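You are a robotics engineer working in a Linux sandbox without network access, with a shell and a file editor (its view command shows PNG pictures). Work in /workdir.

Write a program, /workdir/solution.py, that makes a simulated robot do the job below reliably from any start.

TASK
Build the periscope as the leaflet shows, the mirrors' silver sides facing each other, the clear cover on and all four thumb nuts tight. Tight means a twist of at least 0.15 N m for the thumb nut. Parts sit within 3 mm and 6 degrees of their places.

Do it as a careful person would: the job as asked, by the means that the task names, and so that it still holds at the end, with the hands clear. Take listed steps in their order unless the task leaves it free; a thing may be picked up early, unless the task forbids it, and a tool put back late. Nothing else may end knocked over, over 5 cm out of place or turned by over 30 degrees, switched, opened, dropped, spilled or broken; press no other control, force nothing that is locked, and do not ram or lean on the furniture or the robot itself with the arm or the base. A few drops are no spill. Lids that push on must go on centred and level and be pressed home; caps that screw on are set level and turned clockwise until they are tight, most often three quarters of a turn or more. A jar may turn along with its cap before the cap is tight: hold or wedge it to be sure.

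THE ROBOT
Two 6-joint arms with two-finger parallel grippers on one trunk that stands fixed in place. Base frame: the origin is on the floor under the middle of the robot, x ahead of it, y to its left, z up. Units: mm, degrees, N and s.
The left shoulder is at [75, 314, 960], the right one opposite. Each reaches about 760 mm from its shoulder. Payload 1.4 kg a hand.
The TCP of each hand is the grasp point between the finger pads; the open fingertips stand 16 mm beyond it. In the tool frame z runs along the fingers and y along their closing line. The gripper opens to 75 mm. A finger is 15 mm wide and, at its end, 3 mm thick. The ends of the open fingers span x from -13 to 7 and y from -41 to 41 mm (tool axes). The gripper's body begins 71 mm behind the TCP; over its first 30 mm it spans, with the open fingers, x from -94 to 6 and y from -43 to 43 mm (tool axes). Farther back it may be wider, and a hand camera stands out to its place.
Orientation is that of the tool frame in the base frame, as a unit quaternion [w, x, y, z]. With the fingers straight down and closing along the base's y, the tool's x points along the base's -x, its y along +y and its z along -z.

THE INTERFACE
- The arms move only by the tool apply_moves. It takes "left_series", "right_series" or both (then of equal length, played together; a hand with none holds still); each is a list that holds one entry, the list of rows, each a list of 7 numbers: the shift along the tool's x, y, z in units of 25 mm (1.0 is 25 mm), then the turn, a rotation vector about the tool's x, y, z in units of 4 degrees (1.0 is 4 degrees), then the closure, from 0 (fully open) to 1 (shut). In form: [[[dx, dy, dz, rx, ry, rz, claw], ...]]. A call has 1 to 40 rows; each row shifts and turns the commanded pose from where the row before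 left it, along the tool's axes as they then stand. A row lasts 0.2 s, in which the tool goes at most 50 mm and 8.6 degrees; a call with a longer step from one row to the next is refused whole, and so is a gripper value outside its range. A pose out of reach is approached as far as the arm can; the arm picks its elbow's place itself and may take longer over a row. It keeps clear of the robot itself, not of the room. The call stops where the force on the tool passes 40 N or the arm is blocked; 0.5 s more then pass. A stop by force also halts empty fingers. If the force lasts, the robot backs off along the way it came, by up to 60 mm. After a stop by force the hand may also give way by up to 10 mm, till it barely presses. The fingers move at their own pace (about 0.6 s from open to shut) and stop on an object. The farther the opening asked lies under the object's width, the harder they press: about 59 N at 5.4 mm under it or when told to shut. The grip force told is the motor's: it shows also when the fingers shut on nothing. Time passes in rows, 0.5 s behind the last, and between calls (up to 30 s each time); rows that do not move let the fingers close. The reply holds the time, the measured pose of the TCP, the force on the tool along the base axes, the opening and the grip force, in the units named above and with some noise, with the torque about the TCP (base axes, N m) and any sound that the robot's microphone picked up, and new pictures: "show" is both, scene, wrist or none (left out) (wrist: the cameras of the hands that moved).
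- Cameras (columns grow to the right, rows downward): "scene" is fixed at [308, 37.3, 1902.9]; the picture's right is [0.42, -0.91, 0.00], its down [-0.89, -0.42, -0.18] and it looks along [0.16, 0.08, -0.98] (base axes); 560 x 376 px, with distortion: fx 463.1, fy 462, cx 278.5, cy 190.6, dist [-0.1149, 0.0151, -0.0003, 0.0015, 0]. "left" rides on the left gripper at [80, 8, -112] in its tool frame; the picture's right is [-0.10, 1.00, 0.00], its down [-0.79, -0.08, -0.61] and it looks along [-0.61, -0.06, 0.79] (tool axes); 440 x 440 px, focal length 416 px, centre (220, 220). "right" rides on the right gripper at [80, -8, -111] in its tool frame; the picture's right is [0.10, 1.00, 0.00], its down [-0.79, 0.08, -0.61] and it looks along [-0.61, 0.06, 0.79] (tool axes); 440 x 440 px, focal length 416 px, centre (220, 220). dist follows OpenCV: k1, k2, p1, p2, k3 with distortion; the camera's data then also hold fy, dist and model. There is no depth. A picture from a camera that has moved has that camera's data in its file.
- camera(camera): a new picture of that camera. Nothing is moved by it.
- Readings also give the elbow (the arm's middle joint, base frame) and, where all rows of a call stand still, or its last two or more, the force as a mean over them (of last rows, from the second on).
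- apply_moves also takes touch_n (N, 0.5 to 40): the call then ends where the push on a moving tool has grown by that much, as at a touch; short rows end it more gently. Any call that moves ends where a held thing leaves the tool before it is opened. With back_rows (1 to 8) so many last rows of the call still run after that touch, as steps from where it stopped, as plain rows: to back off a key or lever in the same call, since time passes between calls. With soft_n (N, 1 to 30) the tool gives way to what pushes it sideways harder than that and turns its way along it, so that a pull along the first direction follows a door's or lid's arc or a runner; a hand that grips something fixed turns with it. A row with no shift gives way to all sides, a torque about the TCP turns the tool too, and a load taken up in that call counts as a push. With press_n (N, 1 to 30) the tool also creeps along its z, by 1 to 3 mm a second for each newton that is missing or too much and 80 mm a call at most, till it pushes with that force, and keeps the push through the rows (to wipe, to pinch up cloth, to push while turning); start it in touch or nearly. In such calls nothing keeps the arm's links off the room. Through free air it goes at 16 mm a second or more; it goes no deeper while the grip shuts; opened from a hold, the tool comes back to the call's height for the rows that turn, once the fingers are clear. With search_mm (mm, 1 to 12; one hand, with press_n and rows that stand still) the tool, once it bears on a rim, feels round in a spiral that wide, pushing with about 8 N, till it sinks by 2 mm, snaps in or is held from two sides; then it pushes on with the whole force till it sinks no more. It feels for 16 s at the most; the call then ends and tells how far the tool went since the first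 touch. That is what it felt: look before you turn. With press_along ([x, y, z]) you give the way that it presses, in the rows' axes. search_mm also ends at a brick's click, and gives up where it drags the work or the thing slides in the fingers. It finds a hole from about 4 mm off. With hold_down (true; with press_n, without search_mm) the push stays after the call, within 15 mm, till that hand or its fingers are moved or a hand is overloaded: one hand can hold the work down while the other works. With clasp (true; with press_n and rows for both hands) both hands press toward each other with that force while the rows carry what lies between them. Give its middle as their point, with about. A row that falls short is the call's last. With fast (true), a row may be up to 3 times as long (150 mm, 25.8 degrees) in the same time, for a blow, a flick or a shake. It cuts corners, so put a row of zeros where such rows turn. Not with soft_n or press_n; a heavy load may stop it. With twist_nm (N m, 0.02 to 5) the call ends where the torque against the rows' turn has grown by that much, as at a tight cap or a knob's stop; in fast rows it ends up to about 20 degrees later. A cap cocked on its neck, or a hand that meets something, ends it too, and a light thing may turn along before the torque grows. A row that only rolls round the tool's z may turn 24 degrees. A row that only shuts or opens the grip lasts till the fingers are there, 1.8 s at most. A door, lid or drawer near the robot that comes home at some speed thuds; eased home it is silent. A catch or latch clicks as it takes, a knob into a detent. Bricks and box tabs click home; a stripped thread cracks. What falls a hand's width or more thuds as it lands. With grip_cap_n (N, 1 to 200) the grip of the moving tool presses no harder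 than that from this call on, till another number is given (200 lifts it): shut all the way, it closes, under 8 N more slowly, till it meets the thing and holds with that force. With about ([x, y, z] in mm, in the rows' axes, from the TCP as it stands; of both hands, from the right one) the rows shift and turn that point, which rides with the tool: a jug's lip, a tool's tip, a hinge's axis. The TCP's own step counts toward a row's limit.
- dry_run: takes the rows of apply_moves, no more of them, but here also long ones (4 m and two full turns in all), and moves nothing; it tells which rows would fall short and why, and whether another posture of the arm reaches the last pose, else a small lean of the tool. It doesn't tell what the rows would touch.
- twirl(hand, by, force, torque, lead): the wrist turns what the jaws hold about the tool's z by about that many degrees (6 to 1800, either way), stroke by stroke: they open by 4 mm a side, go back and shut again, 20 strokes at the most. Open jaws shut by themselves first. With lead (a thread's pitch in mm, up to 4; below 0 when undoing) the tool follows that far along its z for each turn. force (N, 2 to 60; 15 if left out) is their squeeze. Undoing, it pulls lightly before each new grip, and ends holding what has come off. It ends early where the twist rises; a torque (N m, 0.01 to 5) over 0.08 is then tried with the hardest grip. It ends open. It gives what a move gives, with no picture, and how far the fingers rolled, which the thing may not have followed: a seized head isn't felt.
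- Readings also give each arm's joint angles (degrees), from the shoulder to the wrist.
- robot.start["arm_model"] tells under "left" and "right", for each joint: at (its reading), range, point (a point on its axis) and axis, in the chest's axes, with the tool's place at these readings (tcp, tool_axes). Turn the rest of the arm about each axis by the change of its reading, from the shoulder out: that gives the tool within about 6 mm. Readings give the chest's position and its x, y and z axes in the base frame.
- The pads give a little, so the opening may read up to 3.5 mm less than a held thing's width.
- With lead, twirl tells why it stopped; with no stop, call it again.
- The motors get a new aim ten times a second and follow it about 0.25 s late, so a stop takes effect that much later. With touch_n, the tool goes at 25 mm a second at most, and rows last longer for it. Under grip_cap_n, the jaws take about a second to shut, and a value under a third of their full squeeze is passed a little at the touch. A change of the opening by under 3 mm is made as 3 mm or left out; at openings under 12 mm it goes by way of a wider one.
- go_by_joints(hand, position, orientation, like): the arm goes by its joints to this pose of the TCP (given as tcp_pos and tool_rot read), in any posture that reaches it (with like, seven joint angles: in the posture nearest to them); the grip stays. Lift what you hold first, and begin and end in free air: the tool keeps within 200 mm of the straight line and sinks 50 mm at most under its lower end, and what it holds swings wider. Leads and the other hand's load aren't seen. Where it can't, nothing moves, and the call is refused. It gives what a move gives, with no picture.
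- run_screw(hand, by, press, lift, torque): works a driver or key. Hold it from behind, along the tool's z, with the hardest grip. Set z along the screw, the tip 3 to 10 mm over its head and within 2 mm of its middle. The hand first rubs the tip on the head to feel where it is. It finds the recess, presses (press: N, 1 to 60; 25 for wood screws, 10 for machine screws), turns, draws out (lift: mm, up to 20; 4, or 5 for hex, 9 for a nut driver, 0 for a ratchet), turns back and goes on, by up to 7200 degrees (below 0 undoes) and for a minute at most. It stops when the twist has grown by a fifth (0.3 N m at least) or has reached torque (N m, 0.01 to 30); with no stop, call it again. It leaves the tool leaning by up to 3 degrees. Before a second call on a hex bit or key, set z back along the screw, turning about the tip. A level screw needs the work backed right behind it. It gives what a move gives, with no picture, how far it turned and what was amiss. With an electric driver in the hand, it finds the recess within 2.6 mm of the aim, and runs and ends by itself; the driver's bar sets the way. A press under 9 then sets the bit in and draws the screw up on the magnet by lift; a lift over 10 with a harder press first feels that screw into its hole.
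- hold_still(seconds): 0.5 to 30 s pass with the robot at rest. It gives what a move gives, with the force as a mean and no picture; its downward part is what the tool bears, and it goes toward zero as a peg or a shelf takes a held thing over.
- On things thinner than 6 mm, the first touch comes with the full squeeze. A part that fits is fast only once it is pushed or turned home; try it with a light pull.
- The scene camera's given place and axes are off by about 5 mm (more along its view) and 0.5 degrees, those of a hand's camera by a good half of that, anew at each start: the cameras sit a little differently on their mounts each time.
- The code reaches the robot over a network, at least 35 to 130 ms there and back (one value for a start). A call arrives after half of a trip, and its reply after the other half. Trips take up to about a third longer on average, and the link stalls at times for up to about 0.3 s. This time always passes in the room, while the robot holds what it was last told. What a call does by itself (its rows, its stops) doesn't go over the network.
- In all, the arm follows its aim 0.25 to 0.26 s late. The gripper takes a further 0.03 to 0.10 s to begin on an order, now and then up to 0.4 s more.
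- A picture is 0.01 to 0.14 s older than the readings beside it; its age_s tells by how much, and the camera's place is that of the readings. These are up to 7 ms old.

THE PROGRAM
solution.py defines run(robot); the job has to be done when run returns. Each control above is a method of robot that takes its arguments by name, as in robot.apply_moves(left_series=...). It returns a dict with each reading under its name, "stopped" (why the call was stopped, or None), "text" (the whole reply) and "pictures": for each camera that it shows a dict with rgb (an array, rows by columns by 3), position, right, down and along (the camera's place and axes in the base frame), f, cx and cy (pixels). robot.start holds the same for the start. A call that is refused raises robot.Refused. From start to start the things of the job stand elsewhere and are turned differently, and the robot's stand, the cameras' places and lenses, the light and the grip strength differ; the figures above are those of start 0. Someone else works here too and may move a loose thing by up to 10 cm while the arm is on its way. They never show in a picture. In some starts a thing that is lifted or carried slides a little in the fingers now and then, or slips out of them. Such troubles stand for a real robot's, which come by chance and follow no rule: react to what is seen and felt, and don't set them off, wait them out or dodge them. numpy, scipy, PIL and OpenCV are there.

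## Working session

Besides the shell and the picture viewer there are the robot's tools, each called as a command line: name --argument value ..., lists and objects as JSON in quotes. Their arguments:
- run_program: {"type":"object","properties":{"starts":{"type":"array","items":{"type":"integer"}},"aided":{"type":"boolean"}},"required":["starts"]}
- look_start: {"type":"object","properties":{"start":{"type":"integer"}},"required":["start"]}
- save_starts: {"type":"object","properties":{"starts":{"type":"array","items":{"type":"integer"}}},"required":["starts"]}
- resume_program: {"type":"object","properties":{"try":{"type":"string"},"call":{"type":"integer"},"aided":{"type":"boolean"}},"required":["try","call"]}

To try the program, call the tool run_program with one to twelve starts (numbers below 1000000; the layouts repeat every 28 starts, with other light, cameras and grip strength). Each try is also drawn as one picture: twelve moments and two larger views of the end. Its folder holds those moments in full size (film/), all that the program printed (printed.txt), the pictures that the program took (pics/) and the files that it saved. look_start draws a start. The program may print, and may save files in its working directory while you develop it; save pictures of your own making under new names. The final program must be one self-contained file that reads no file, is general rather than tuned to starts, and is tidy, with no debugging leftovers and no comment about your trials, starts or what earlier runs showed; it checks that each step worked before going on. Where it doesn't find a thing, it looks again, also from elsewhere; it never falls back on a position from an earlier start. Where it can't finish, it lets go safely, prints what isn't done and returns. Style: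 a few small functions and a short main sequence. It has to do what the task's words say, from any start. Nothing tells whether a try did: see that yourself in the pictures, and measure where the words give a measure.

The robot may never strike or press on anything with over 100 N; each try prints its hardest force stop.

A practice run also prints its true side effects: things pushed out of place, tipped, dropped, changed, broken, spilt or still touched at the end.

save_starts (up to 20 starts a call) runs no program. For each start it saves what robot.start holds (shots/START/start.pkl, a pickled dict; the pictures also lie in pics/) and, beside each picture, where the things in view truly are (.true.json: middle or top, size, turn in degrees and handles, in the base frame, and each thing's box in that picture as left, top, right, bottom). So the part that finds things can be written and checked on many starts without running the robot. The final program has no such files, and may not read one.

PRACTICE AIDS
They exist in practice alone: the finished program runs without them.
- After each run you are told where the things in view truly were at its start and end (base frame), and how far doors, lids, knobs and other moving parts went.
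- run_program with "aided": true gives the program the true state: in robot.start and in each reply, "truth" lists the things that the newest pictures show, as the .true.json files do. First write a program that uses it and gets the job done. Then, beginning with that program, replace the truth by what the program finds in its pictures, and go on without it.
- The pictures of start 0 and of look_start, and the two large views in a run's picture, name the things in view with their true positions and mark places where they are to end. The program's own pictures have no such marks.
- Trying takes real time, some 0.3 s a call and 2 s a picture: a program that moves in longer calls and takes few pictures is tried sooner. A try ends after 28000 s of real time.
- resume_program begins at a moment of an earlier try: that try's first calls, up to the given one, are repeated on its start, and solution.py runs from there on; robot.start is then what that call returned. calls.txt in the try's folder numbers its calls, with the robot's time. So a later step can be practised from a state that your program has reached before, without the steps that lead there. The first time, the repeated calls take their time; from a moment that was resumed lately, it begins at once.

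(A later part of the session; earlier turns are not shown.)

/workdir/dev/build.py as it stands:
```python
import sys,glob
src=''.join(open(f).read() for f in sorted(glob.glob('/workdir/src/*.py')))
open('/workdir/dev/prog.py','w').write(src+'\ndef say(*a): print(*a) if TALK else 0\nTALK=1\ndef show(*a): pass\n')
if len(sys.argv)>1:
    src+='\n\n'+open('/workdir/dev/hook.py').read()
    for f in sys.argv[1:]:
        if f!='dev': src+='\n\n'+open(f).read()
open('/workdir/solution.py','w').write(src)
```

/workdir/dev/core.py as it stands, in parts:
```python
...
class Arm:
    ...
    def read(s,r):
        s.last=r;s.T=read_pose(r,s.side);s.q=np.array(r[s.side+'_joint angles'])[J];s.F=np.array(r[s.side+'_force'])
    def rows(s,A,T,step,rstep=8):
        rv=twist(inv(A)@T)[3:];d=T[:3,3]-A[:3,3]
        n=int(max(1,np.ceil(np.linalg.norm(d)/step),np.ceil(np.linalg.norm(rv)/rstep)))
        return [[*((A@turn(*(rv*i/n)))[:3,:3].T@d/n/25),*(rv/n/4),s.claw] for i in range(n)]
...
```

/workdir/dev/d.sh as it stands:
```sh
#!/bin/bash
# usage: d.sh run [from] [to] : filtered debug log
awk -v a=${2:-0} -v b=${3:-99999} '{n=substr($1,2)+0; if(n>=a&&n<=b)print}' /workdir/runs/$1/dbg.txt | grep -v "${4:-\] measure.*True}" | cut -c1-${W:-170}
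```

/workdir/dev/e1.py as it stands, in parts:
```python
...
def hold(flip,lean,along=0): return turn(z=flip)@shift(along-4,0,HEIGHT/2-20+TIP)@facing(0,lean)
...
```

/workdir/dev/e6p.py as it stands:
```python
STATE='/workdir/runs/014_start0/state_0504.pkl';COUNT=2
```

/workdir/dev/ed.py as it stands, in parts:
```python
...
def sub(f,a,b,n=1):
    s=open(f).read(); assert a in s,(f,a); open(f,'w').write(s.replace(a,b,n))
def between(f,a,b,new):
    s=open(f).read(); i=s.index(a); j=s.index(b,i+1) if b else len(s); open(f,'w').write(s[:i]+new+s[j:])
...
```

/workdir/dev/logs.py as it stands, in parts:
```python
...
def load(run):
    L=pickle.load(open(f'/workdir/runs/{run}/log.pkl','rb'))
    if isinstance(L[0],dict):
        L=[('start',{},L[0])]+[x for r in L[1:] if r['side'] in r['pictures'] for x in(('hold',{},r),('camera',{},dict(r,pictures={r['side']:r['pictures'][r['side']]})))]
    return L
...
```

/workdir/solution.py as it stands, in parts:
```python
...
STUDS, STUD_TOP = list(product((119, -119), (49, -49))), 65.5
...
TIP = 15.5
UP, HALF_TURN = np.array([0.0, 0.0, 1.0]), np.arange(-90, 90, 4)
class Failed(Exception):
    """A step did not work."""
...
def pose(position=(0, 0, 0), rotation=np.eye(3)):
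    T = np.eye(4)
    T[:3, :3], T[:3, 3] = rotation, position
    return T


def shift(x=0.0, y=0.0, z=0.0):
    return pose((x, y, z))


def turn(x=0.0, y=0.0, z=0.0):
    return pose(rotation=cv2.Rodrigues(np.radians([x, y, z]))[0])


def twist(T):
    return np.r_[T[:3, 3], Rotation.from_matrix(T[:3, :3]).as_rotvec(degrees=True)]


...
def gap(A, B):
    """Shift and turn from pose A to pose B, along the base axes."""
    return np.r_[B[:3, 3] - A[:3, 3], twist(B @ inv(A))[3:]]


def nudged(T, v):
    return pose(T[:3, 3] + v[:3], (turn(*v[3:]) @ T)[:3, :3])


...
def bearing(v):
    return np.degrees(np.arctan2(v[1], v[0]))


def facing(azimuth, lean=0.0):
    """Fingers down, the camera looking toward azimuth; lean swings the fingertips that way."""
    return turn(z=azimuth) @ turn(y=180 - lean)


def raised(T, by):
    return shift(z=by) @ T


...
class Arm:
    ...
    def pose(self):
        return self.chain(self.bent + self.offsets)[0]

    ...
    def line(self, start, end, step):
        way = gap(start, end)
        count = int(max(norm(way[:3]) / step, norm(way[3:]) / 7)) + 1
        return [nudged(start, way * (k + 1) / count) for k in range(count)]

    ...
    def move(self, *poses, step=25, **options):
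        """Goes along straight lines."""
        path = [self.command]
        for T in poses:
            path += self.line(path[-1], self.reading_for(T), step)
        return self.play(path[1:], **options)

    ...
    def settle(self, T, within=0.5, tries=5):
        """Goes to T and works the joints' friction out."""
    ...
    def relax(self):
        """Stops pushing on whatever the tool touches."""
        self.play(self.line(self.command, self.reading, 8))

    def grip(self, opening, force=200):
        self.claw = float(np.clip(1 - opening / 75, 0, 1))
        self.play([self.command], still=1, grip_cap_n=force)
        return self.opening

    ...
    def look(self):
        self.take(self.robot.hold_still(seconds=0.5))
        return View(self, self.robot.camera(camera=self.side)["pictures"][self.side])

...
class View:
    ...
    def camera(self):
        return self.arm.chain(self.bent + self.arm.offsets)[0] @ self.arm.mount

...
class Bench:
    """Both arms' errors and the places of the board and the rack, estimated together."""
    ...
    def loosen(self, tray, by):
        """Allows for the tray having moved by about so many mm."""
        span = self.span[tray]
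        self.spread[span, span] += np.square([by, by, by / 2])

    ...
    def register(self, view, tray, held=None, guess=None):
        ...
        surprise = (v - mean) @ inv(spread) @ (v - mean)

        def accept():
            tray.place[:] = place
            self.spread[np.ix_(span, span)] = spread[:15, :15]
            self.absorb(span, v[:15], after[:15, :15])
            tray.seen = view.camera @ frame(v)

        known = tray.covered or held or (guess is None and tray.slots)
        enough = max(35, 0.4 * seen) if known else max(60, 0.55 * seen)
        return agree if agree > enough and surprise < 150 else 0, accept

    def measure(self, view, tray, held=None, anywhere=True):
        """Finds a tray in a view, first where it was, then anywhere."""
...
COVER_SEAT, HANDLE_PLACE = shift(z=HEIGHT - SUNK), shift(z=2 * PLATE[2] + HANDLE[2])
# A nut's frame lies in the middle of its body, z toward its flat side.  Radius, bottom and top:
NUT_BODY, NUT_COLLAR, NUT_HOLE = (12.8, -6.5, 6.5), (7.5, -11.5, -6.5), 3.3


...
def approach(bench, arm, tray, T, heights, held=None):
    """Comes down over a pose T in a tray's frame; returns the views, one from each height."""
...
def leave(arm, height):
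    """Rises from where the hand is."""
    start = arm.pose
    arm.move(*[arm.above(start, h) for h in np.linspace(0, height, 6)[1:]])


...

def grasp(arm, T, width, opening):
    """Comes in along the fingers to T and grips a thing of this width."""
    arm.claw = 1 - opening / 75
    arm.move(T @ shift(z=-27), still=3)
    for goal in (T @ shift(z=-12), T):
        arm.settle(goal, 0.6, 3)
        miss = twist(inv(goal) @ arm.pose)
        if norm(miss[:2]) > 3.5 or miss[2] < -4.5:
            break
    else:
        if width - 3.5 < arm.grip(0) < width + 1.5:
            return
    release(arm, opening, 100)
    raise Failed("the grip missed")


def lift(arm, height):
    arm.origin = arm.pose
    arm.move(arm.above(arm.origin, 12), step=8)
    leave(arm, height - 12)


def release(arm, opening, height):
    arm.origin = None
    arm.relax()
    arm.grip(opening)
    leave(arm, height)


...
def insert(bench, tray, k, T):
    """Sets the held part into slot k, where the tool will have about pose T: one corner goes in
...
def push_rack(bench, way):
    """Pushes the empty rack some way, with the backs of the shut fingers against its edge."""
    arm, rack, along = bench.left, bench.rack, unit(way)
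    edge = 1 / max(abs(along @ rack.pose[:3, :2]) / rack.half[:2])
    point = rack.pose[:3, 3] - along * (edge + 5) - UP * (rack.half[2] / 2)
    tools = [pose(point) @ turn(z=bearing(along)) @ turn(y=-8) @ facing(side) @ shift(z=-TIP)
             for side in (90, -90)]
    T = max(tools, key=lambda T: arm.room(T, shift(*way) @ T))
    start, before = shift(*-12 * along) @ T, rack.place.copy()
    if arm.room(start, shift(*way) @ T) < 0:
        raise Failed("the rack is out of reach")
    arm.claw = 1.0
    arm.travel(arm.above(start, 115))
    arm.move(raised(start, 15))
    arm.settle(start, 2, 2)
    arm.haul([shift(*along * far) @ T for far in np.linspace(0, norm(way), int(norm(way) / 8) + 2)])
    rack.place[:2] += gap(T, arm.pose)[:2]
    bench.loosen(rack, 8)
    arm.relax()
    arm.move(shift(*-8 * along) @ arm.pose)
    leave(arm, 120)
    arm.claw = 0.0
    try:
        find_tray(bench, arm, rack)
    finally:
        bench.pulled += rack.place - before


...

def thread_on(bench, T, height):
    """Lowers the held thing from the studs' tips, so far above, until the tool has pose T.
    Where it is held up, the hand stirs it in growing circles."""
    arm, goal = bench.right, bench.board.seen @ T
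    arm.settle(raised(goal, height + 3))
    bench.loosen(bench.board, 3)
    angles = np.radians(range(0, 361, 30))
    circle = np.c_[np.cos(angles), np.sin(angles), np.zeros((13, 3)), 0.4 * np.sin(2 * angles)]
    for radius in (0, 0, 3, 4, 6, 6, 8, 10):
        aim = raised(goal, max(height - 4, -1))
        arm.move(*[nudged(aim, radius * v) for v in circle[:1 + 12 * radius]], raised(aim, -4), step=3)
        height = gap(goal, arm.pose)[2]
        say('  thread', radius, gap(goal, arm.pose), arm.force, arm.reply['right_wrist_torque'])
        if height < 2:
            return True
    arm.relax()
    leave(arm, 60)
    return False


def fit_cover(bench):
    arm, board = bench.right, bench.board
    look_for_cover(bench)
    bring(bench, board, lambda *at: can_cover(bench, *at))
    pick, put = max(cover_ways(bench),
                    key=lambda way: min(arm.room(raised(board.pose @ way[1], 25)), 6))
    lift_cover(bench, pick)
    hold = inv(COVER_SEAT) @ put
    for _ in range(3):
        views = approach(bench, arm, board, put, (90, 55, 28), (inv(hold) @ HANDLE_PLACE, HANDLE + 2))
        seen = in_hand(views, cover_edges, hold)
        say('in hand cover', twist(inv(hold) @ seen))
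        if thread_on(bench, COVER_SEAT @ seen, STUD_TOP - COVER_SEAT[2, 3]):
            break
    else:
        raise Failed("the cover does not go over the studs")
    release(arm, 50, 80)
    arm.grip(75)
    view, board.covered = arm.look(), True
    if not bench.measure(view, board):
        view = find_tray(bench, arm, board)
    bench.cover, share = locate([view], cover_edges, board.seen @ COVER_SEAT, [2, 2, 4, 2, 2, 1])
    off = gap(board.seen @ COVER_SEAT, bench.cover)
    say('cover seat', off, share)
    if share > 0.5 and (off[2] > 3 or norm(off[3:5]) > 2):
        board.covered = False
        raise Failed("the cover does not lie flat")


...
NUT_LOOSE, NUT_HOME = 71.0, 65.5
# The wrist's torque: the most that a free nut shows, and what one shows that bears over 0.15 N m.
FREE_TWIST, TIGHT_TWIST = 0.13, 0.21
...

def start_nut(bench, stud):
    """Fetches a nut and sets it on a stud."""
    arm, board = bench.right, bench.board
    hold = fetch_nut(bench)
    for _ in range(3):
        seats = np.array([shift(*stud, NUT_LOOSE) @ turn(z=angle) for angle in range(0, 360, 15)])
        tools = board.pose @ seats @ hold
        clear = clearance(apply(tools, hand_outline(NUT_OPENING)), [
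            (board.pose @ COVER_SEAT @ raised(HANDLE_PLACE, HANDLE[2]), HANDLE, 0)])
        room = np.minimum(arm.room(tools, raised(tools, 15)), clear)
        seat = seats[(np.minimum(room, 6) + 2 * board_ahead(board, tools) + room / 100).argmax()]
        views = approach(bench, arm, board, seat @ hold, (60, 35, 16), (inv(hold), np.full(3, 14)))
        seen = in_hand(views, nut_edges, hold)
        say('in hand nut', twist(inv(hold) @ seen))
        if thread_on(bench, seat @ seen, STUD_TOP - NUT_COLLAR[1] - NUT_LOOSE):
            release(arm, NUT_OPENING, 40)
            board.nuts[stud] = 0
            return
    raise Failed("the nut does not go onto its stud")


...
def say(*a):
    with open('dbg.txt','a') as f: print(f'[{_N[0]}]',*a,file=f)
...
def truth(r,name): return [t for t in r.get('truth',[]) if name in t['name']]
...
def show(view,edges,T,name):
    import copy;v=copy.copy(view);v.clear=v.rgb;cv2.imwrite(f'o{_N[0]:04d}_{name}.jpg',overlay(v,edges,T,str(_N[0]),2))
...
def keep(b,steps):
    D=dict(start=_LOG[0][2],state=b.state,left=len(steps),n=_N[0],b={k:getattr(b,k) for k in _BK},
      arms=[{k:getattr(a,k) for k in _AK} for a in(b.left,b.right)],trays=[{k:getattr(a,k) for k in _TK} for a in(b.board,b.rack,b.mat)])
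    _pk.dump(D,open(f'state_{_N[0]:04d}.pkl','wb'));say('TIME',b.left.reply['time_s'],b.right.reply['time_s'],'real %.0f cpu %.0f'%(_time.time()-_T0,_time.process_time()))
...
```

```bash
cd /workdir; awk '($1>=783 && $1<=795)' runs/018_start39/calls2.txt | cut -c1-150; awk '($1>=765 && $1<=777)' runs/018_start33/calls2.txt | cut -c1-150; python - <<'E'
import cv2,numpy as np,glob
f=['39/o0675_board','39/o0697_board','39/o1301_board','39/o1316_board','39/o0786_loc','33/o0768_loc']
ims=[cv2.imread(f'/workdir/runs/018_start{n}.jpg') for n in f]
cv2.imwrite('/workdir/v/a.png',np.vstack([np.hstack(ims[:3]),np.hstack(ims[3:])]))
E
```

```text
783 1122.5 apply_moves r {} [628.7, -281.8, 829.8] F [-9.2, -1.7, 0.1] M [0.04, -0.03, 0.04] op 74.8 0.0  
784 1123.5 apply_moves r {} [624.4, -282.5, 801.4] F [-2.9, 0.5, -0.3] M [0.03, 0.01, 0.02] op 74.8 0.1  
787 1126.2 apply_moves r {} [626.7, -282.9, 802.1] F [-5.8, -0.5, 0.2] M [-0.02, 0.02, 0.02] op 40.0 0.0  
788 1127.2 apply_moves r {} [632.4, -284.9, 788.2] F [-6.8, 0.3, 0.0] M [0.04, -0.03, 0.0] op 40.0 0.1  
789 1128.0 apply_moves r {} [631.7, -285.1, 784.4] F [-7.0, -0.5, -0.5] M [0.02, -0.01, -0.07] op 40.0 0.0  
790 1128.8 apply_moves r {} [635.3, -285.1, 789.0] F [-8.8, -0.7, 0.5] M [0.04, -0.06, 0.01] op 40.0 0.1  
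791 1129.7 apply_moves r {} [630.6, -285.4, 783.5] F [-2.9, 0.5, -1.1] M [0.0, 0.01, -0.04] op 40.0 0.1  
792 1130.5 apply_moves r {} [630.7, -285.6, 783.8] F [0.5, 0.1, -0.8] M [0.06, 0.02, 0.03] op 40.0 0.0  
793 1131.5 apply_moves r {'grip_cap_n': 200} [630.8, -285.6, 783.9] F [1.6, -0.2, -1.7] M [0.05, 0.02, -0.04] op 40.0 0.0  
794 1133.1 apply_moves r {} [631.9, -285.3, 888.9] F [-7.5, -0.1, -1.1] M [0.07, -0.06, 0.03] op 40.0 0.0  
795 1134.1 apply_moves l {'grip_cap_n': 200} [215.2, 346.8, 990.8] F [-0.1, 0.1, 0.0] M [0.04, 0.04, -0.04] op 74.8 0.0  
765 1219.1 apply_moves r {} [624.8, -438.2, 811.3] F [-6.8, -0.6, 1.4] M [0.08, -0.03, -0.01] op 75.1 0.1  
766 1219.9 apply_moves r {} [623.7, -438.8, 789.0] F [-0.6, 0.5, 0.6] M [0.02, 0.02, 0.0] op 75.1 0.1  
769 1222.8 apply_moves r {} [624.8, -438.7, 784.6] F [-6.3, -1.0, 0.3] M [0.0, -0.01, -0.03] op 40.0 0.1  
770 1223.8 apply_moves r {} [625.8, -446.6, 773.3] F [1.5, -0.4, 0.7] M [0.07, 0.05, 0.0] op 40.0 0.2  
771 1224.8 apply_moves r {} [625.3, -448.0, 769.9] F [7.4, -0.1, -2.1] M [-0.01, 0.03, 0.0] op 40.0 0.0  
772 1225.6 apply_moves r {} [624.6, -447.9, 770.2] F [-2.0, -0.4, 0.2] M [0.01, 0.0, 0.0] op 40.0 0.1  
773 1226.5 apply_moves r {} [628.4, -448.5, 776.8] F [-8.0, -0.2, 1.1] M [0.04, -0.04, 0.02] op 40.0 0.1  
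774 1227.3 apply_moves r {} [627.4, -448.8, 776.0] F [1.7, 0.3, 0.7] M [-0.01, 0.0, 0.02] op 40.0 0.0  
775 1228.3 apply_moves r {'grip_cap_n': 200} [627.3, -448.8, 776.0] F [1.0, -0.3, 1.2] M [0.02, -0.02, 0.01] op 40.0 0.2  
776 1230.1 apply_moves r {} [625.5, -448.4, 871.5] F [6.8, 0.7, -0.7] M [0.02, 0.01, -0.01] op 40.0 0.0  
777 1231.2 apply_moves l {'grip_cap_n': 200} [208.6, 345.2, 990.6] F [-1.0, -0.2, 0.0] M [0.02, -0.02, -0.01] op 74.8 0.0  
```

View /workdir/v/a.png

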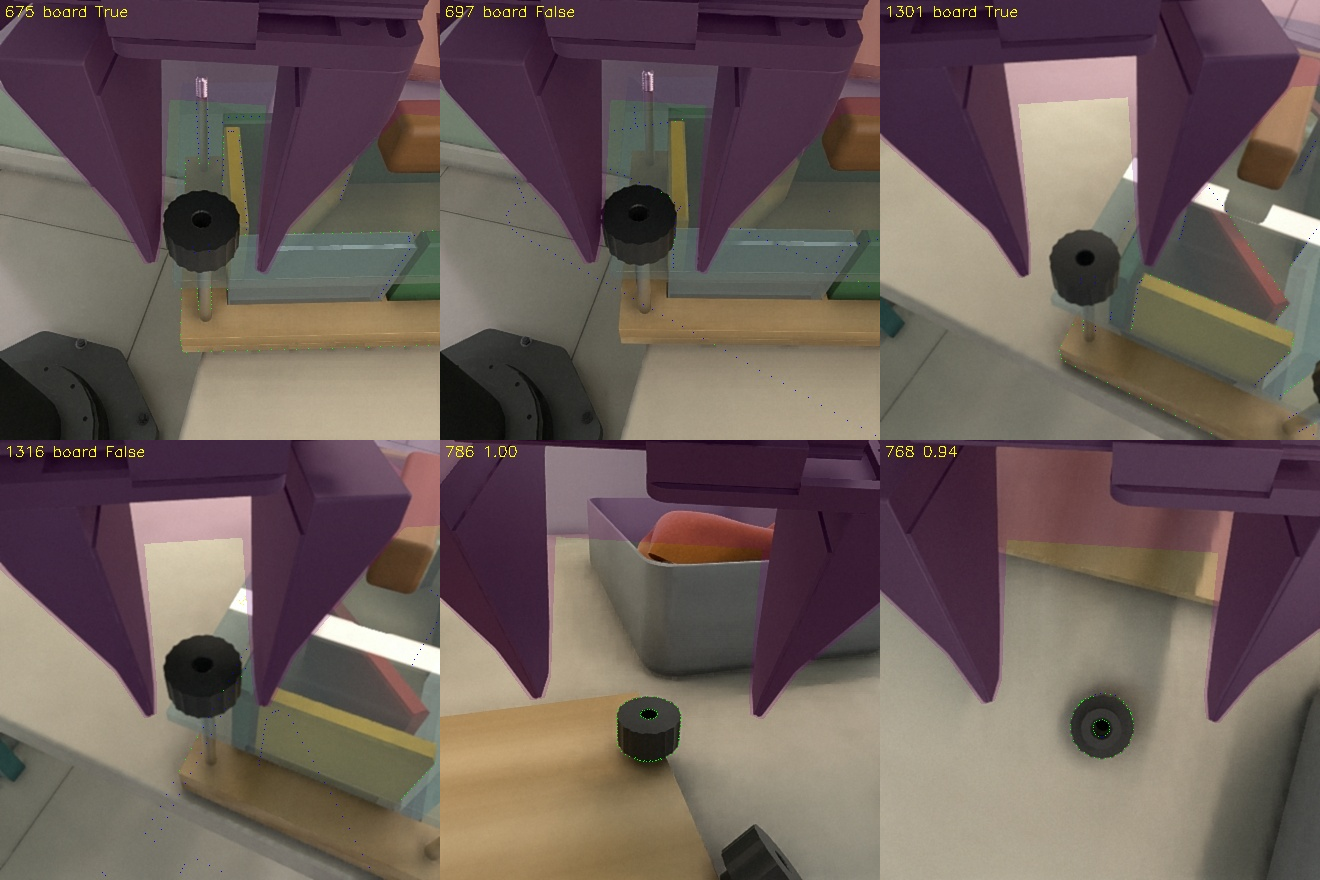

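```bash
cd /workdir; cat > dev/rp.py <<'E'
"""offline replay of a logged try with the program that made it"""
import sys,os,pickle,types,tempfile
import numpy as np
class Done(BaseException): pass
class Tape:
    Refused=type('Refused',(Exception,),{})
    def __init__(s,L,upto=None): s.L=L;s.start=L[0][2];s.i=0;s.upto=upto or len(L)-1
    def __getattr__(s,n):
        def f(**k):
            s.i+=1
            if s.i>s.upto: raise Done
            assert s.L[s.i][0]==n,(s.i,n,s.L[s.i][0])
            return s.L[s.i][2]
        return f
def module(run):
    src=open(f'/workdir/runs/{run}/solution.py').read().split('# ---- development hooks')[0]
    m=types.ModuleType('m');exec(src+'\ndef say(*a): pass\ndef show(*a): pass\ndef keep(*a): pass\n',m.__dict__);return m
def tape(run,upto=None): return Tape(pickle.load(open(f'/workdir/runs/{run}/log.pkl','rb')),upto)
def play(m,t):
    try: m.run(t)
    except Done: pass
np.set_printoptions(precision=2,suppress=True,linewidth=200)
E
cat > dev/r2.py <<'E'
from rp import *
run=sys.argv[1];m=module(run);t=tape(run);last=[]
f0=m.fit
def fit(*a,**k):
    o=f0(*a,**k);last[:]=o[2:];return o
m.fit=fit;r0=m.Bench.register;rows=[]
def reg(self,view,tray,held=None,guess=None):
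    o=r0(self,view,tray,held,guess)
    if tray.covered: rows.append((t.i,guess is not None,o[0]>0,*last))
    return o
m.Bench.register=reg;play(m,t)
near=sorted((a/max(s,1),a,i) for i,g,ok,a,s in rows if not g)
print(run,'near',len(near),[('%.2f'%q,a,i) for q,a,i in near[:6]]);print('guesses',[(i,'%.2f'%(a/max(s,1)),a) for i,g,ok,a,s in rows if g])
E
cd dev; (python r2.py 018_start39 & python r2.py 018_start33; wait; python r2.py 018_start41 & python r2.py 018_start43; wait) 2>&1 | cut -c1-600
```

```text
fit_nut: the grip missed
The periscope is built.
018_start33 near 67 [('0.44', 80, 1437), ('0.45', 74, 1440), ('0.46', 63, 1251), ('0.48', 78, 1220), ('0.48', 83, 1217), ('0.50', 151, 1464)]
guesses []
put_rack_back: the rack does not go back
fit_nut: the nut does not go down, or the board has moved
fit_nut: the grip missed
tighten_nut: the nut does not go down, or the board has moved
The periscope is built.
018_start39 near 69 [('0.35', 51, 697), ('0.40', 44, 1316), ('0.40', 44, 1345), ('0.43', 49, 1376), ('0.43', 67, 1485), ('0.45', 78, 1573)]
guesses [(697, '0.02', 4), (697, '0.03', 5), (697, '0.14', 17), (697, '0.04', 5), (697, '0.05', 7), (697, '0.07', 8), (1316, '0.19', 22), (1316, '0.00', 0), (1316, '0.12', 10), (1316, '0.04', 8), (1316, '0.10', 7), (1316, '0.15', 14)]
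The periscope is built.
018_start43 near 61 [('0.41', 65, 1190), ('0.43', 72, 1187), ('0.45', 61, 1106), ('0.46', 82, 1086), ('0.47', 76, 1089), ('0.49', 49, 1154)]
guesses []
The periscope is built.
018_start41 near 62 [('0.42', 50, 1168), ('0.45', 70, 1040), ('0.47', 54, 1188), ('0.48', 63, 1056), ('0.48', 62, 1098), ('0.49', 62, 1070)]
guesses []
```

```bash
cd /workdir; cat dev/res.sh dev/ed.py; python - <<'E'
import json
d=json.load(open('/workdir/shots/0/pics/000_right.true.json')) if __import__('os').path.exists('/workdir/shots/0/pics/000_right.true.json') else None
print(str(d)[:900])
E
ls shots/0 shots/0/pics
```

```text
#!/bin/bash
# res.sh RUN CALL COUNT
printf "STATE='/workdir/runs/$1/state_%04d.pkl';COUNT=$3\n" $2 > /workdir/dev/e6p.py
python /workdir/dev/build.py /workdir/dev/e6p.py /workdir/dev/${4:-e6}.py
import os
def sub(f,a,b,n=1):
    s=open(f).read(); assert a in s,(f,a); open(f,'w').write(s.replace(a,b,n))
def between(f,a,b,new):
    s=open(f).read(); i=s.index(a); j=s.index(b,i+1) if b else len(s); open(f,'w').write(s[:i]+new+s[j:])
A,B,C,D,E,F,G=['/workdir/src/'+n for n in sorted(os.listdir('/workdir/src'))][:7]
H='/workdir/dev/hook.py'
{'time_s': 0.0, 'things': [{'name': 'grooved periscope board', 'centre': [558.0, 157.0, 782.0], 'size': [262.0, 120.0, 83.0], 'yaw': -163.0, 'tilt': 0, 'foot_top_z': [740.0, 823.0]}, {'name': 'long wall', 'centre': [653.0, 388.0, 776.0], 'size': [137.0, 8.0, 58.0], 'yaw': -90.0, 'tilt': 0, 'foot_top_z': [747.0, 805.0]}, {'name': 'long wall', 'centre': [601.0, 388.0, 776.0], 'size': [137.0, 8.0, 58.0], 'yaw': -90.0, 'tilt': 0, 'foot_top_z': [747.0, 805.0]}, {'name': 'end wall', 'centre': [549.0, 440.0, 776.0], 'size': [63.0, 8.0, 58.0], 'yaw': -90.0, 'tilt': 0, 'foot_top_z': [747.0, 805.0]}, {'name': 'end wall', 'centre':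 [549.0, 336.0, 776.0], 'size': [63.0, 8.0, 58.0], 'yaw': -90.0, 'tilt': 0, 'foot_top_z': [747.0, 805.0]}, {'name': 'window pane', 'centre': [497.0, 440.0, 776.0], 'size': [75.0, 8.0, 58.0], 'yaw': -90.0, 'tilt': 0, 'foot_top_z': [747.0, 805.0]}, {'name': 'window pane', '
shots/0:
pics
start.pkl

shots/0/pics:
000_left.json
000_left.png
000_left.true.json
000_right.json
000_right.png
000_right.true.json
000_scene.json
000_scene.png
000_scene.true.json
```

```bash
cd /workdir; cat dev/e6.py; cat > /tmp/ed1.py <<'E'
import sys;sys.path.insert(0,'/workdir/dev')
from ed import *
sub(B,'''        known = tray.covered or held or (guess is None and tray.slots)
        enough = max(35, 0.4 * seen) if known else max(60, 0.55 * seen)
''','''        known = tray.covered or held or (guess is None and tray.slots)
        enough = max(35, (0.3 if tray.covered else 0.4) * seen) if known else max(60, 0.55 * seen)
''')
between(D,'def grasp(','def lift(','''def grasp(arm, T, width, opening):
    """Comes in along the fingers to T and grips a thing of this width."""
    def reach(goal):
        arm.settle(goal, 0.6, 3)
        miss = twist(inv(goal) @ arm.pose)
        return norm(miss[:2]) < 3.5 and miss[2] > -4.5

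    arm.claw = 1 - opening / 75
    arm.move(T @ shift(z=-27), still=3)
    there = all(reach(goal) or reach(goal) for goal in (T @ shift(z=-12), T))
    if not (there and width - 3.5 < arm.grip(0) < width + 1.5):
        release(arm, opening, 100)
        raise Failed("the grip missed")


''')
sub(E,'''    point = rack.pose[:3, 3] - along * (edge + 5) - UP * (rack.half[2] / 2)
    tools = [pose(point) @ turn(z=bearing(along)) @ turn(y=-8) @ facing(side) @ shift(z=-TIP)
             for side in (90, -90)]
''','''    point = rack.pose[:3, 3] - along * (edge + 5) - UP * rack.half[2] * 0.9
    tools = [pose(point) @ facing(bearing(along) + side) @ shift(z=-TIP) for side in (90, -90)]
''')
between(E,'def thread_on(','def fit_cover','''def lower_cover(bench, T):
    """Lowers the cover from the studs' tips until the tool has pose T.  Where it is held up, the
    hand stirs it in growing circles."""
    arm, goal, height = bench.right, bench.board.seen @ T, STUD_TOP - COVER_SEAT[2, 3]
    arm.settle(raised(goal, height + 3))
    bench.loosen(bench.board, 3)
    angles = np.radians(range(0, 361, 30))
    circle = np.c_[np.cos(angles), np.sin(angles), np.zeros((13, 3)), 0.4 * np.sin(2 * angles)]
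    for radius in (0, 0, 3, 4, 6, 6, 8, 10):
        aim = raised(goal, max(height - 4, -1))
        arm.move(*[nudged(aim, radius * v) for v in circle[:1 + 12 * radius]], raised(aim, -4), step=3)
        height = gap(goal, arm.pose)[2]
        say('  thread', radius, gap(goal, arm.pose), arm.force, arm.reply['right_wrist_torque'])
        if height < 2:
            return True
    arm.relax()
    leave(arm, 60)
    return False


''')
sub(E,"if thread_on(bench, COVER_SEAT @ seen, STUD_TOP - COVER_SEAT[2, 3]):","if lower_cover(bench, COVER_SEAT @ seen):")
sub(F,'''def start_nut(bench, stud):''','''def lower_nut(bench, seat, hold):
    """Dabs the held nut on a stud, first with its collar to feel the tip, then ever wider around
    the middle.  The nut is on when it sinks well below the tip."""
    arm, board, heights = bench.right, bench.board, []
    for radius, angle in DABS:
        nut = board.seen @ seat @ shift(*turn(z=bearing(hold[:, 1]) + angle)[:3, 0] * radius)
        arm.settle(raised(nut, 9) @ hold)
        arm.move(*[raised(nut, -3.5) @ turn(z=roll) @ hold for roll in (0, 6, -6, 6, -6, 0)], step=3)
        bench.loosen(board, 2)
        say('  dab', radius, angle, gap(nut @ hold, arm.pose), arm.reading[2, 3], arm.force)
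        if heights and arm.reading[2, 3] < np.median(heights) - 1.5:
            return True
        heights.append(arm.reading[2, 3])
        arm.move(raised(nut, 12) @ hold, step=5)
        if not bench.measure(arm.look(), board, (inv(hold), NUT_BOX), anywhere=False):
            break
    leave(arm, 50)
    return False


def start_nut(bench, stud):''')
sub(F,'''        views = approach(bench, arm, board, seat @ hold, (60, 35, 16), (inv(hold), np.full(3, 14)))''','''        views = approach(bench, arm, board, seat @ hold, (60, 35, 16), (inv(hold), NUT_BOX))''')
sub(F,"if thread_on(bench, seat @ seen, STUD_TOP - NUT_COLLAR[1] - NUT_LOOSE):","if lower_nut(bench, seat, seen):")
sub(F,'''# The wrist's torque''','''# Where a nut is dabbed on its stud: how far off its middle, and which way from the closing line.
DABS = [(5, 0), (0, 0), *product([1.7], (90, 270, 30, 210, 150, 330)), *product([3.2], range(0, 360, 45))]
# The wrist's torque''')
sub(C,"NUT_BODY, NUT_COLLAR, NUT_HOLE = (12.8, -6.5, 6.5), (7.5, -11.5, -6.5), 3.3\n","NUT_BODY, NUT_COLLAR = (12.8, -6.5, 6.5), (7.5, -11.5, -6.5)\nNUT_HOLE, NUT_BOX = 3.3, np.full(3, 14)\n")
E
python /tmp/ed1.py; cat > dev/e7.py <<'E'
_say=say;_B=[]
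def _truth(arm):
    r=arm.robot.camera(camera=arm.side);p=arm.pose[:3,3]
    n=sorted(truth(r,'thumb nut'),key=lambda t:norm(np.array(t['centre'])-p))[:1];b=truth(r,'grooved')
    return 'nut',[(t['centre'],t['yaw']) for t in n],'board',[(t['centre'][:2],t['yaw']) for t in b],'hand %.1f'%bearing(arm.pose[:,1])
_nh=nut_held
@contextmanager
def nut_held(arm,way):
    _B[:]=[arm]
    with _nh(arm,way) as p: yield p
    _say('  let go',*_truth(arm))
def say(*a):
    if a[0]=='wind' and a[2]>0.12: a=a+_truth(_B[0])
    _say(*a)
E
printf "STATE='/workdir/runs/018_start34/state_0678.pkl';COUNT=8\n" > dev/e6p.py; python dev/build.py dev/e6p.py dev/e7.py dev/e6.py; python -c "import ast;ast.parse(open('/workdir/solution.py').read())"; sed -n 676,680p runs/018_start34/calls.txt | cut -c1-150
```

```text
def main(robot):
    bench, steps = restore(robot, STATE)
    for _ in range(COUNT):
        if not steps or not attempt(bench, *steps[0][1:]): break
        say('DONE', steps.pop(0)[0]); keep(bench, steps)
run=guarded(main)
676 1044.5 s apply_moves
677 1045.7 s apply_moves
678 1047.3 s apply_moves
679 1052.0 s apply_moves
680 1055.4 s apply_moves
```

```bash
cd /workdir; printf "STATE='/workdir/runs/018_start34/state_0678.pkl';COUNT=10\n" > dev/e6p.py; python dev/build.py dev/e6p.py dev/e7.py dev/e6.py
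```

```text
(no output)
```

resume_program --try "018_start34" --call 678 --aided true

```text
start 34: the program ran to its end; ended at 2226 s after 858 calls; force stops 0; side effects: none; picture: runs/019_start34/film.png
truly, at the start (base frame, mm): grooved periscope board middle [537.0, -39.0, 782.0], turned 74.0 degrees; long wall middle [603.0, 238.0, 776.0], turned -90.0 degrees; long wall middle [551.0, 238.0, 776.0], turned -90.0 degrees; end wall middle [499.0, 290.0, 776.0], turned -90.0 degrees; end wall middle [499.0, 186.0, 776.0], turned -90.0 degrees; window pane middle [447.0, 290.0, 776.0], turned -90.0 degrees; window pane middle [447.0, 186.0, 776.0], turned -90.0 degrees; red-backed mirror middle [395.0, 290.0, 776.0], turned -90.0 degrees; red-backed mirror middle [395.0, 186.0, 776.0], turned -90.0 degrees; periscope cover middle [486.0, -318.0, 768.0], turned 5.0 degrees; thumb nut middle [585.0, -441.0, 761.0], turned 77.0 degrees; thumb nut middle [452.0, -452.0, 761.0], turned -14.0 degrees; thumb nut middle [506.0, -435.0, 761.0], turned -161.0 degrees; thumb nut middle [653.0, -419.0, 753.0], turned 88.0 degrees; cover board middle [489.0, -354.0, 746.0], turned -85.0 degrees; wall rack middle [499.0, 238.0, 748.0], turned -90.0 degrees
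truly, at the end (base frame, mm): grooved periscope board middle [452.0, -66.0, 782.0], turned -79.0 degrees; long wall middle [421.0, -112.0, 777.0], turned -79.0 degrees; long wall middle [483.0, -19.0, 777.0], turned 101.0 degrees; end wall middle [472.0, -168.0, 777.0], turned 11.0 degrees; end wall middle [432.0, 37.0, 777.0], turned 11.0 degrees; window pane middle [503.0, -127.0, 777.0], turned 101.0 degrees; window pane middle [400.0, -4.0, 777.0], turned 101.0 degrees; red-backed mirror middle [464.0, -130.0, 777.0], turned 146.0 degrees; red-backed mirror middle [439.0, 0.0, 777.0], turned -34.0 degrees; periscope cover middle [452.0, -66.0, 822.0], turned -79.0 degrees; thumb nut middle [426.0, -192.0, 821.0], turned -24.0 degrees; thumb nut middle [381.0, 42.0, 821.0], turned -94.0 degrees; thumb nut middle [477.0, 61.0, 821.0], turned -113.0 degrees; thumb nut middle [522.0, -173.0, 821.0], turned 50.0 degrees; cover board middle [489.0, -354.0, 746.0], turned -85.0 degrees; periscope leaflet middle [843.0, -52.0, 873.0], turned -107.0 degrees
fit_nut: the grip missed
```

```bash
cd /workdir; grep -E "dab|in hand nut|FAILED|DONE" runs/019_start34/dbg.txt | cut -c1-150; cat > dev/h6.py <<'E'
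import re,sys
def nums(s): return [float(x) for x in re.findall(r'-?\d+\.?\d*',s)]
w=lambda a:(a+180)%360-180
out='';rel0=None;on=False
for l in open(f'/workdir/runs/{sys.argv[1]}/dbg.txt'):
    if 'DONE thumb nut 4' in l: on=True
    if not on: continue
    if 'DONE' in l or 'FAILED' in l: print(out,l.strip()[:14]);out='';rel0=None
    if ' nut [' in l and 'hand' in l and 'board' in l:
        a,b=l.split(' nut ');n,b=b.split('board');b,h=b.split('hand');n=nums(n);b=nums(b);h=nums(h)[0]
        if not n or not b: out+=' ?';continue
        rel=w(n[3]-b[2])
        if rel0 is None: rel0=rel;b0=b[2];out+='stud %d,%d abs %d: '%(n[0],n[1],rel)
        if 'let go' in a: out+=' [free n%d b%d]'%(w(rel0-rel),w(b0-b[2]))
        else: v=nums(a);out+=' %d:%.0f(n%d b%d)'%(v[1],v[2]*100,w(rel0-rel),w(b0-b[2]))
E
python dev/h6.py 019_start34
```

```text
[753] in hand nut [ 0.51 -0.13 -0.04  0.01  0.94 -0.  ]
[756]   dab 5 0 [ 1.58 -2.43  2.6  -1.39 -1.08 -0.57] 838.6 [-0.7  2.9 16.5]
[764]   dab 0 0 [-1.92 -1.54  2.18 -0.62  0.1  -0.86] 838.8 [ 1.3  2.3 12.9]
[771]   dab 1.7 90 [ 0.29 -0.79  2.6  -0.48 -0.83 -0.25] 839.2 [ 1.1  3.1 13.7]
[781]   dab 1.7 270 [-1.48 -0.7  -1.93 -0.22  0.09 -0.51] 834.8 [-4.1  0.1  4.4]
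[859] DONE thumb nut 3
[946] FAILED fit_nut () the grip missed
[991] in hand nut [ 2.21 -0.1  -0.4   0.02  0.22  0.  ]
[994]   dab 5 0 [ 1.83 -1.09  1.64 -0.53 -0.81 -0.64] 840.0 [-2.4 -0.2  7.6]
[1004]   dab 0 0 [-0.24  0.8  -1.84 -0.29  0.02 -0.99] 836.3 [2.7 2.1 3.9]
[1086] DONE thumb nut 4
[1150] DONE tightening a thumb nut
[1262] DONE tightening a thumb nut
[1340] DONE tightening a thumb nut
[1361] DONE tightening a thumb nut
[1381] DONE tightening a thumb nut
[1464] DONE tightening a thumb nut
[1495] DONE tightening a thumb nut
[1536] DONE tightening a thumb nut
 [1086] DONE th
stud 432,-193 abs 6:  [free n0 b0] [free n138 b0] [free n-82 b0] 13:22(n-53 b0) 14:26(n-51 b0) 15:36(n-49 b0) 16:34(n-47 b0) [free n-47 b0] [1150] DONE ti
stud 407,63 abs 83:  [free n0 b0] [free n139 b0] [free n-82 b0] 25:14(n-3 b1) 32:16(n19 b1) 39:17(n41 b1) 40:13(n44 b1) 41:13(n48 b1) [free n51 b1] 7:17(n71 b1) 8:16(n74 b1) 9:19(n78 b1) 10:17(n80 b1) 11:27(n84 b1) 12:25(n87 b1) 13:22(n90 b1) 14:20(n92 b1) 15:30(n95 b1) 16:24(n98 b1) 17:18(n99 b1) 18:21(n99 b1) 19:26(n100 b1) [free n100 b1] [1262] DONE ti
stud 323,19 abs -59:  [free n0 b0] [free n137 b0] [free n-86 b0] 7:15(n-65 b0) 8:17(n-62 b0) 9:23(n-58 b0) 10:21(n-55 b0) 11:24(n-53 b0) 12:27(n-50 b0) 13:32(n-48 b0) 14:29(n-47 b0) [free n-47 b0] [1340] DONE ti
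stud 411,64 abs -17:  1:21(n0 b0) 8:35(n14 b0) 9:33(n17 b0) [free n17 b0] [1361] DONE ti
stud 324,20 abs -12:  1:29(n0 b0) 2:25(n1 b1) 3:35(n3 b1) [free n4 b1] [1381] DONE ti
stud 517,-149 abs -93:  [free n0 b0] [free n140 b0] [free n-80 b0] [free n59 b0] 19:22(n120 b0) 20:21(n123 b0) 21:25(n126 b0) 22:29(n129 b0) 23:31(n131 b0) 24:25(n131 b0) [free n131 b0] [1464] DONE ti
stud 429,-191 abs 56:  1:22(n0 b0) 2:25(n0 b0) 3:19(n0 b0) 4:17(n0 b0) 11:24(n1 b11) 12:30(n1 b14) 13:40(n1 b15) [free n1 b15] [1495] DONE ti
stud 522,-173 abs 135:  1:24(n0 b0) 2:16(n0 b0) 3:16(n0 b0) 4:18(n0 b0) 5:26(n1 b0) 6:28(n4 b0) 7:35(n6 b0) [free n6 b0] [1536] DONE ti
```

```bash
cd /workdir; grep -l "lost what\|left the tool\|slipped" runs/*/dbg.txt; grep -h "lost what\|left the tool\|slipped" runs/*/dbg.txt | cut -c1-260 | head; grep -h "heard" runs/01[6-9]*/dbg.txt | cut -c1-160 | sed 's/^\[[0-9]*\]//' | sort | uniq -c | sort -rn | head; W=200 dev/d.sh 019_start34 925 950 "measure"; awk '($1>=935 && $1<=946)' runs/019_start34/calls2.txt | cut -c1-150; for r in runs/01[678]*; do grep -h "in hand [elpm]" $r/dbg.txt | awk -v r=$(basename $r) '{s=$0; sub(/.*\[/,"",s); gsub(/\]/,"",s); split(s,v," "); if (v[1]^2>9 || v[3]^2>12 || v[5]^2>12) print r,$0}'; done | cut -c1-120
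```

```text
runs/009_start7/dbg.txt
runs/016_start1/dbg.txt
runs/017_start10/dbg.txt
[36]   ! apply_moves {} stopped in row 5 (right hand): the held thing left the tool; the commanded pose is now the measured one ['stopped in row 5 (right hand): the held thing left the tool; the commanded pose is now the measured one']
[70]   ! apply_moves {'twist_nm': 0.25} stopped in row 4 (right hand): the held thing left the tool; the commanded pose is now the measured one ['stopped in row 4 (right hand): the held thing left the tool; the commanded pose is now the measured one']
[617]   ! apply_moves {} stopped in row 6 (right hand): the held thing left the tool; the commanded pose is now the measured one ['stopped in row 6 (right hand): the held thing left the tool; the commanded pose is now the measured one']
[617] FAILED fit_nut () the right hand lost what it carried
[1396]   ! apply_moves {'twist_nm': 0.2} stopped in row 21 (right hand): the held thing left the tool; the commanded pose is now the measured one ['stopped in row 21 (right hand): the held thing left the tool; the commanded pose is now the measured one']
      3    ! apply_moves {} None ['heard: thud']
      2    ! apply_moves {} None ['heard: thud, thud']
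      1    ! apply_moves {} None ["right hand out of reach, approached as far as the arm can: row 28 (row 28: the arm would meet the robot's body; short by 18.0 m
      1    ! apply_moves {'grip_cap_n': 25} None ['heard: thud, thud']
[927] find_nut (array([ 383.22, -299.71,  762.33]), array([-0.,  0.,  1.]))
[930] find_nut (array([ 383.63, -299.16,  763.22]), array([ 0., -0.,  1.]))
[930] grip tilt 0 [ 383.63 -299.16  763.22] az 100 lean 0 side 0 room 25.5 clear 4.7 share 0.89 cost 0.00 w 26 None
[934] nut again [-1.15  1.04 -0.26  0.63 -0.47 -0.  ] 0.9594594594594594
[946] FAILED fit_nut () the grip missed
935 1460.3 apply_moves r {} [390.1, -298.5, 798.2] F [-0.4, 0.2, 0.0] M [0.0, 0.02, -0.01] op 40.0 0.0  
936 1461.3 apply_moves r {} [389.6, -298.5, 783.2] F [0.3, 0.1, 1.2] M [0.02, 0.05, -0.03] op 40.0 0.1  
937 1462.1 apply_moves r {} [391.3, -297.9, 782.5] F [-3.3, -1.0, 1.2] M [0.0, 0.0, 0.01] op 40.0 0.1  
938 1462.9 apply_moves r {} [390.7, -298.1, 782.1] F [0.1, -0.9, 0.8] M [0.01, 0.01, 0.03] op 40.0 0.0  
939 1463.9 apply_moves r {} [390.0, -297.2, 776.3] F [-3.6, -5.3, 22.2] M [2.22, -0.77, 0.29] op 39.4 0.0  
940 1464.7 apply_moves r {} [389.7, -296.8, 774.7] F [-5.7, -6.3, 26.8] M [2.72, -1.0, 0.37] op 39.3 0.0  
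941 1465.5 apply_moves r {} [393.2, -295.0, 771.2] F [-5.8, -5.1, 27.4] M [2.61, -1.04, 0.43] op 39.4 0.1  
942 1466.3 apply_moves r {} [394.4, -294.5, 775.1] F [-3.2, -3.0, 15.8] M [1.59, -0.59, 0.15] op 39.7 0.1  
943 1467.2 apply_moves r {} [394.5, -294.5, 774.4] F [-5.5, -3.8, 24.0] M [2.26, -0.75, 0.28] op 39.6 0.0  
944 1468.2 apply_moves r {} [395.5, -293.9, 776.1] F [-1.3, -3.3, 6.3] M [0.91, -0.26, 0.09] op 39.8 0.0  
945 1469.2 apply_moves r {'grip_cap_n': 200} [395.5, -293.9, 776.2] F [-0.6, -3.8, 8.0] M [0.88, -0.25, 0.11] op 39.9 0.1  
946 1470.8 apply_moves r {} [396.8, -292.9, 876.0] F [-2.0, -0.8, -0.8] M [0.06, -0.03, -0.01] op 40.0 0.1  
016_start0 [160] in hand end wall [ 2.78  0.24  0.95 -0.11  4.23  0.1 ]
016_start0 [516] in hand mirror [ 2.36  0.24 -0.81 -0.14  4.13  0.12]
016_start1 [216] in hand end wall [ 3.7   0.22  0.4  -0.1   4.34  0.08]
016_start1 [524] in hand mirror [ 1.41  0.21  0.76 -0.06  3.48  0.1 ]
016_start14 [177] in hand end wall [-1.93  0.21 -2.97 -0.11  3.89  0.12]
016_start14 [195] in hand end wall [-0.44  0.25 -3.92 -0.18  5.28  0.12]
016_start14 [233] in hand end wall [-3.24  0.12 -1.75 -0.05  1.04  0.06]
016_start14 [248] in hand end wall [-1.95  0.32 -2.71 -0.13  4.53  0.15]
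016_start14 [262] in hand end wall [-1.2   0.33 -3.72 -0.18  5.5   0.15]
016_start14 [281] in hand end wall [-1.06  0.29 -3.66 -0.17  5.12  0.14]
016_start14 [463] in hand long wall [ 0.21 -0.11 -6.02 -0.04 -1.36 -0.09]
016_start21 [150] in hand end wall [ 0.56  0.07  4.85 -0.02  0.88  0.03]
016_start23 [269] in hand end wall [-1.36  0.15  3.66 -0.1   0.01  0.09]
016_start23 [288] in hand end wall [-1.34  0.18  3.56  0.02 -0.01  0.09]
016_start23 [305] in hand end wall [-1.31  0.17  3.6   0.05  0.03  0.11]
016_start23 [328] in hand end wall [-1.65  0.19  3.64  0.09 -1.12  0.1 ]
016_start23 [454] in hand end wall [-1.09  0.19  3.54 -0.09  0.08  0.1 ]
016_start23 [471] in hand end wall [-1.2   0.19  3.68 -0.02  0.23  0.08]
016_start23 [690] in hand long wall [0.89 0.08 4.18 0.04 0.57 0.04]
016_start26 [170] in hand end wall [ 0.44  0.29 -1.68 -0.14  5.32  0.13]
016_start26 [185] in hand end wall [ 2.66  0.34 -3.89 -0.23  6.3   0.12]
016_start7 [242] in hand long wall [-0.42 -0.08 -3.77 -0.09  0.27 -0.04]
016_start7 [275] in hand long wall [ -2.1   -0.2  -10.16  -0.1   -1.09  -0.13]
016_start7 [311] in hand pane [ 0.12  0.25 -5.74 -0.11  2.06  0.14]
016_start7 [379] in hand mirror [-2.66  0.14 -7.4  -0.17 -0.24  0.12]
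016_start9 [596] in hand mirror [ 3.98  0.22 -1.5  -0.2   4.17  0.09]
018_start39 [233] in hand long wall [ 0.42 -0.16  3.84  0.27 -0.28 -0.13]
018_start39 [402] in hand mirror [-3.13  0.18  0.42 -0.08  0.51  0.13]
018_start43 [403] in hand mirror [-1.33  0.09 -9.59 -0.1   1.53  0.05]
```

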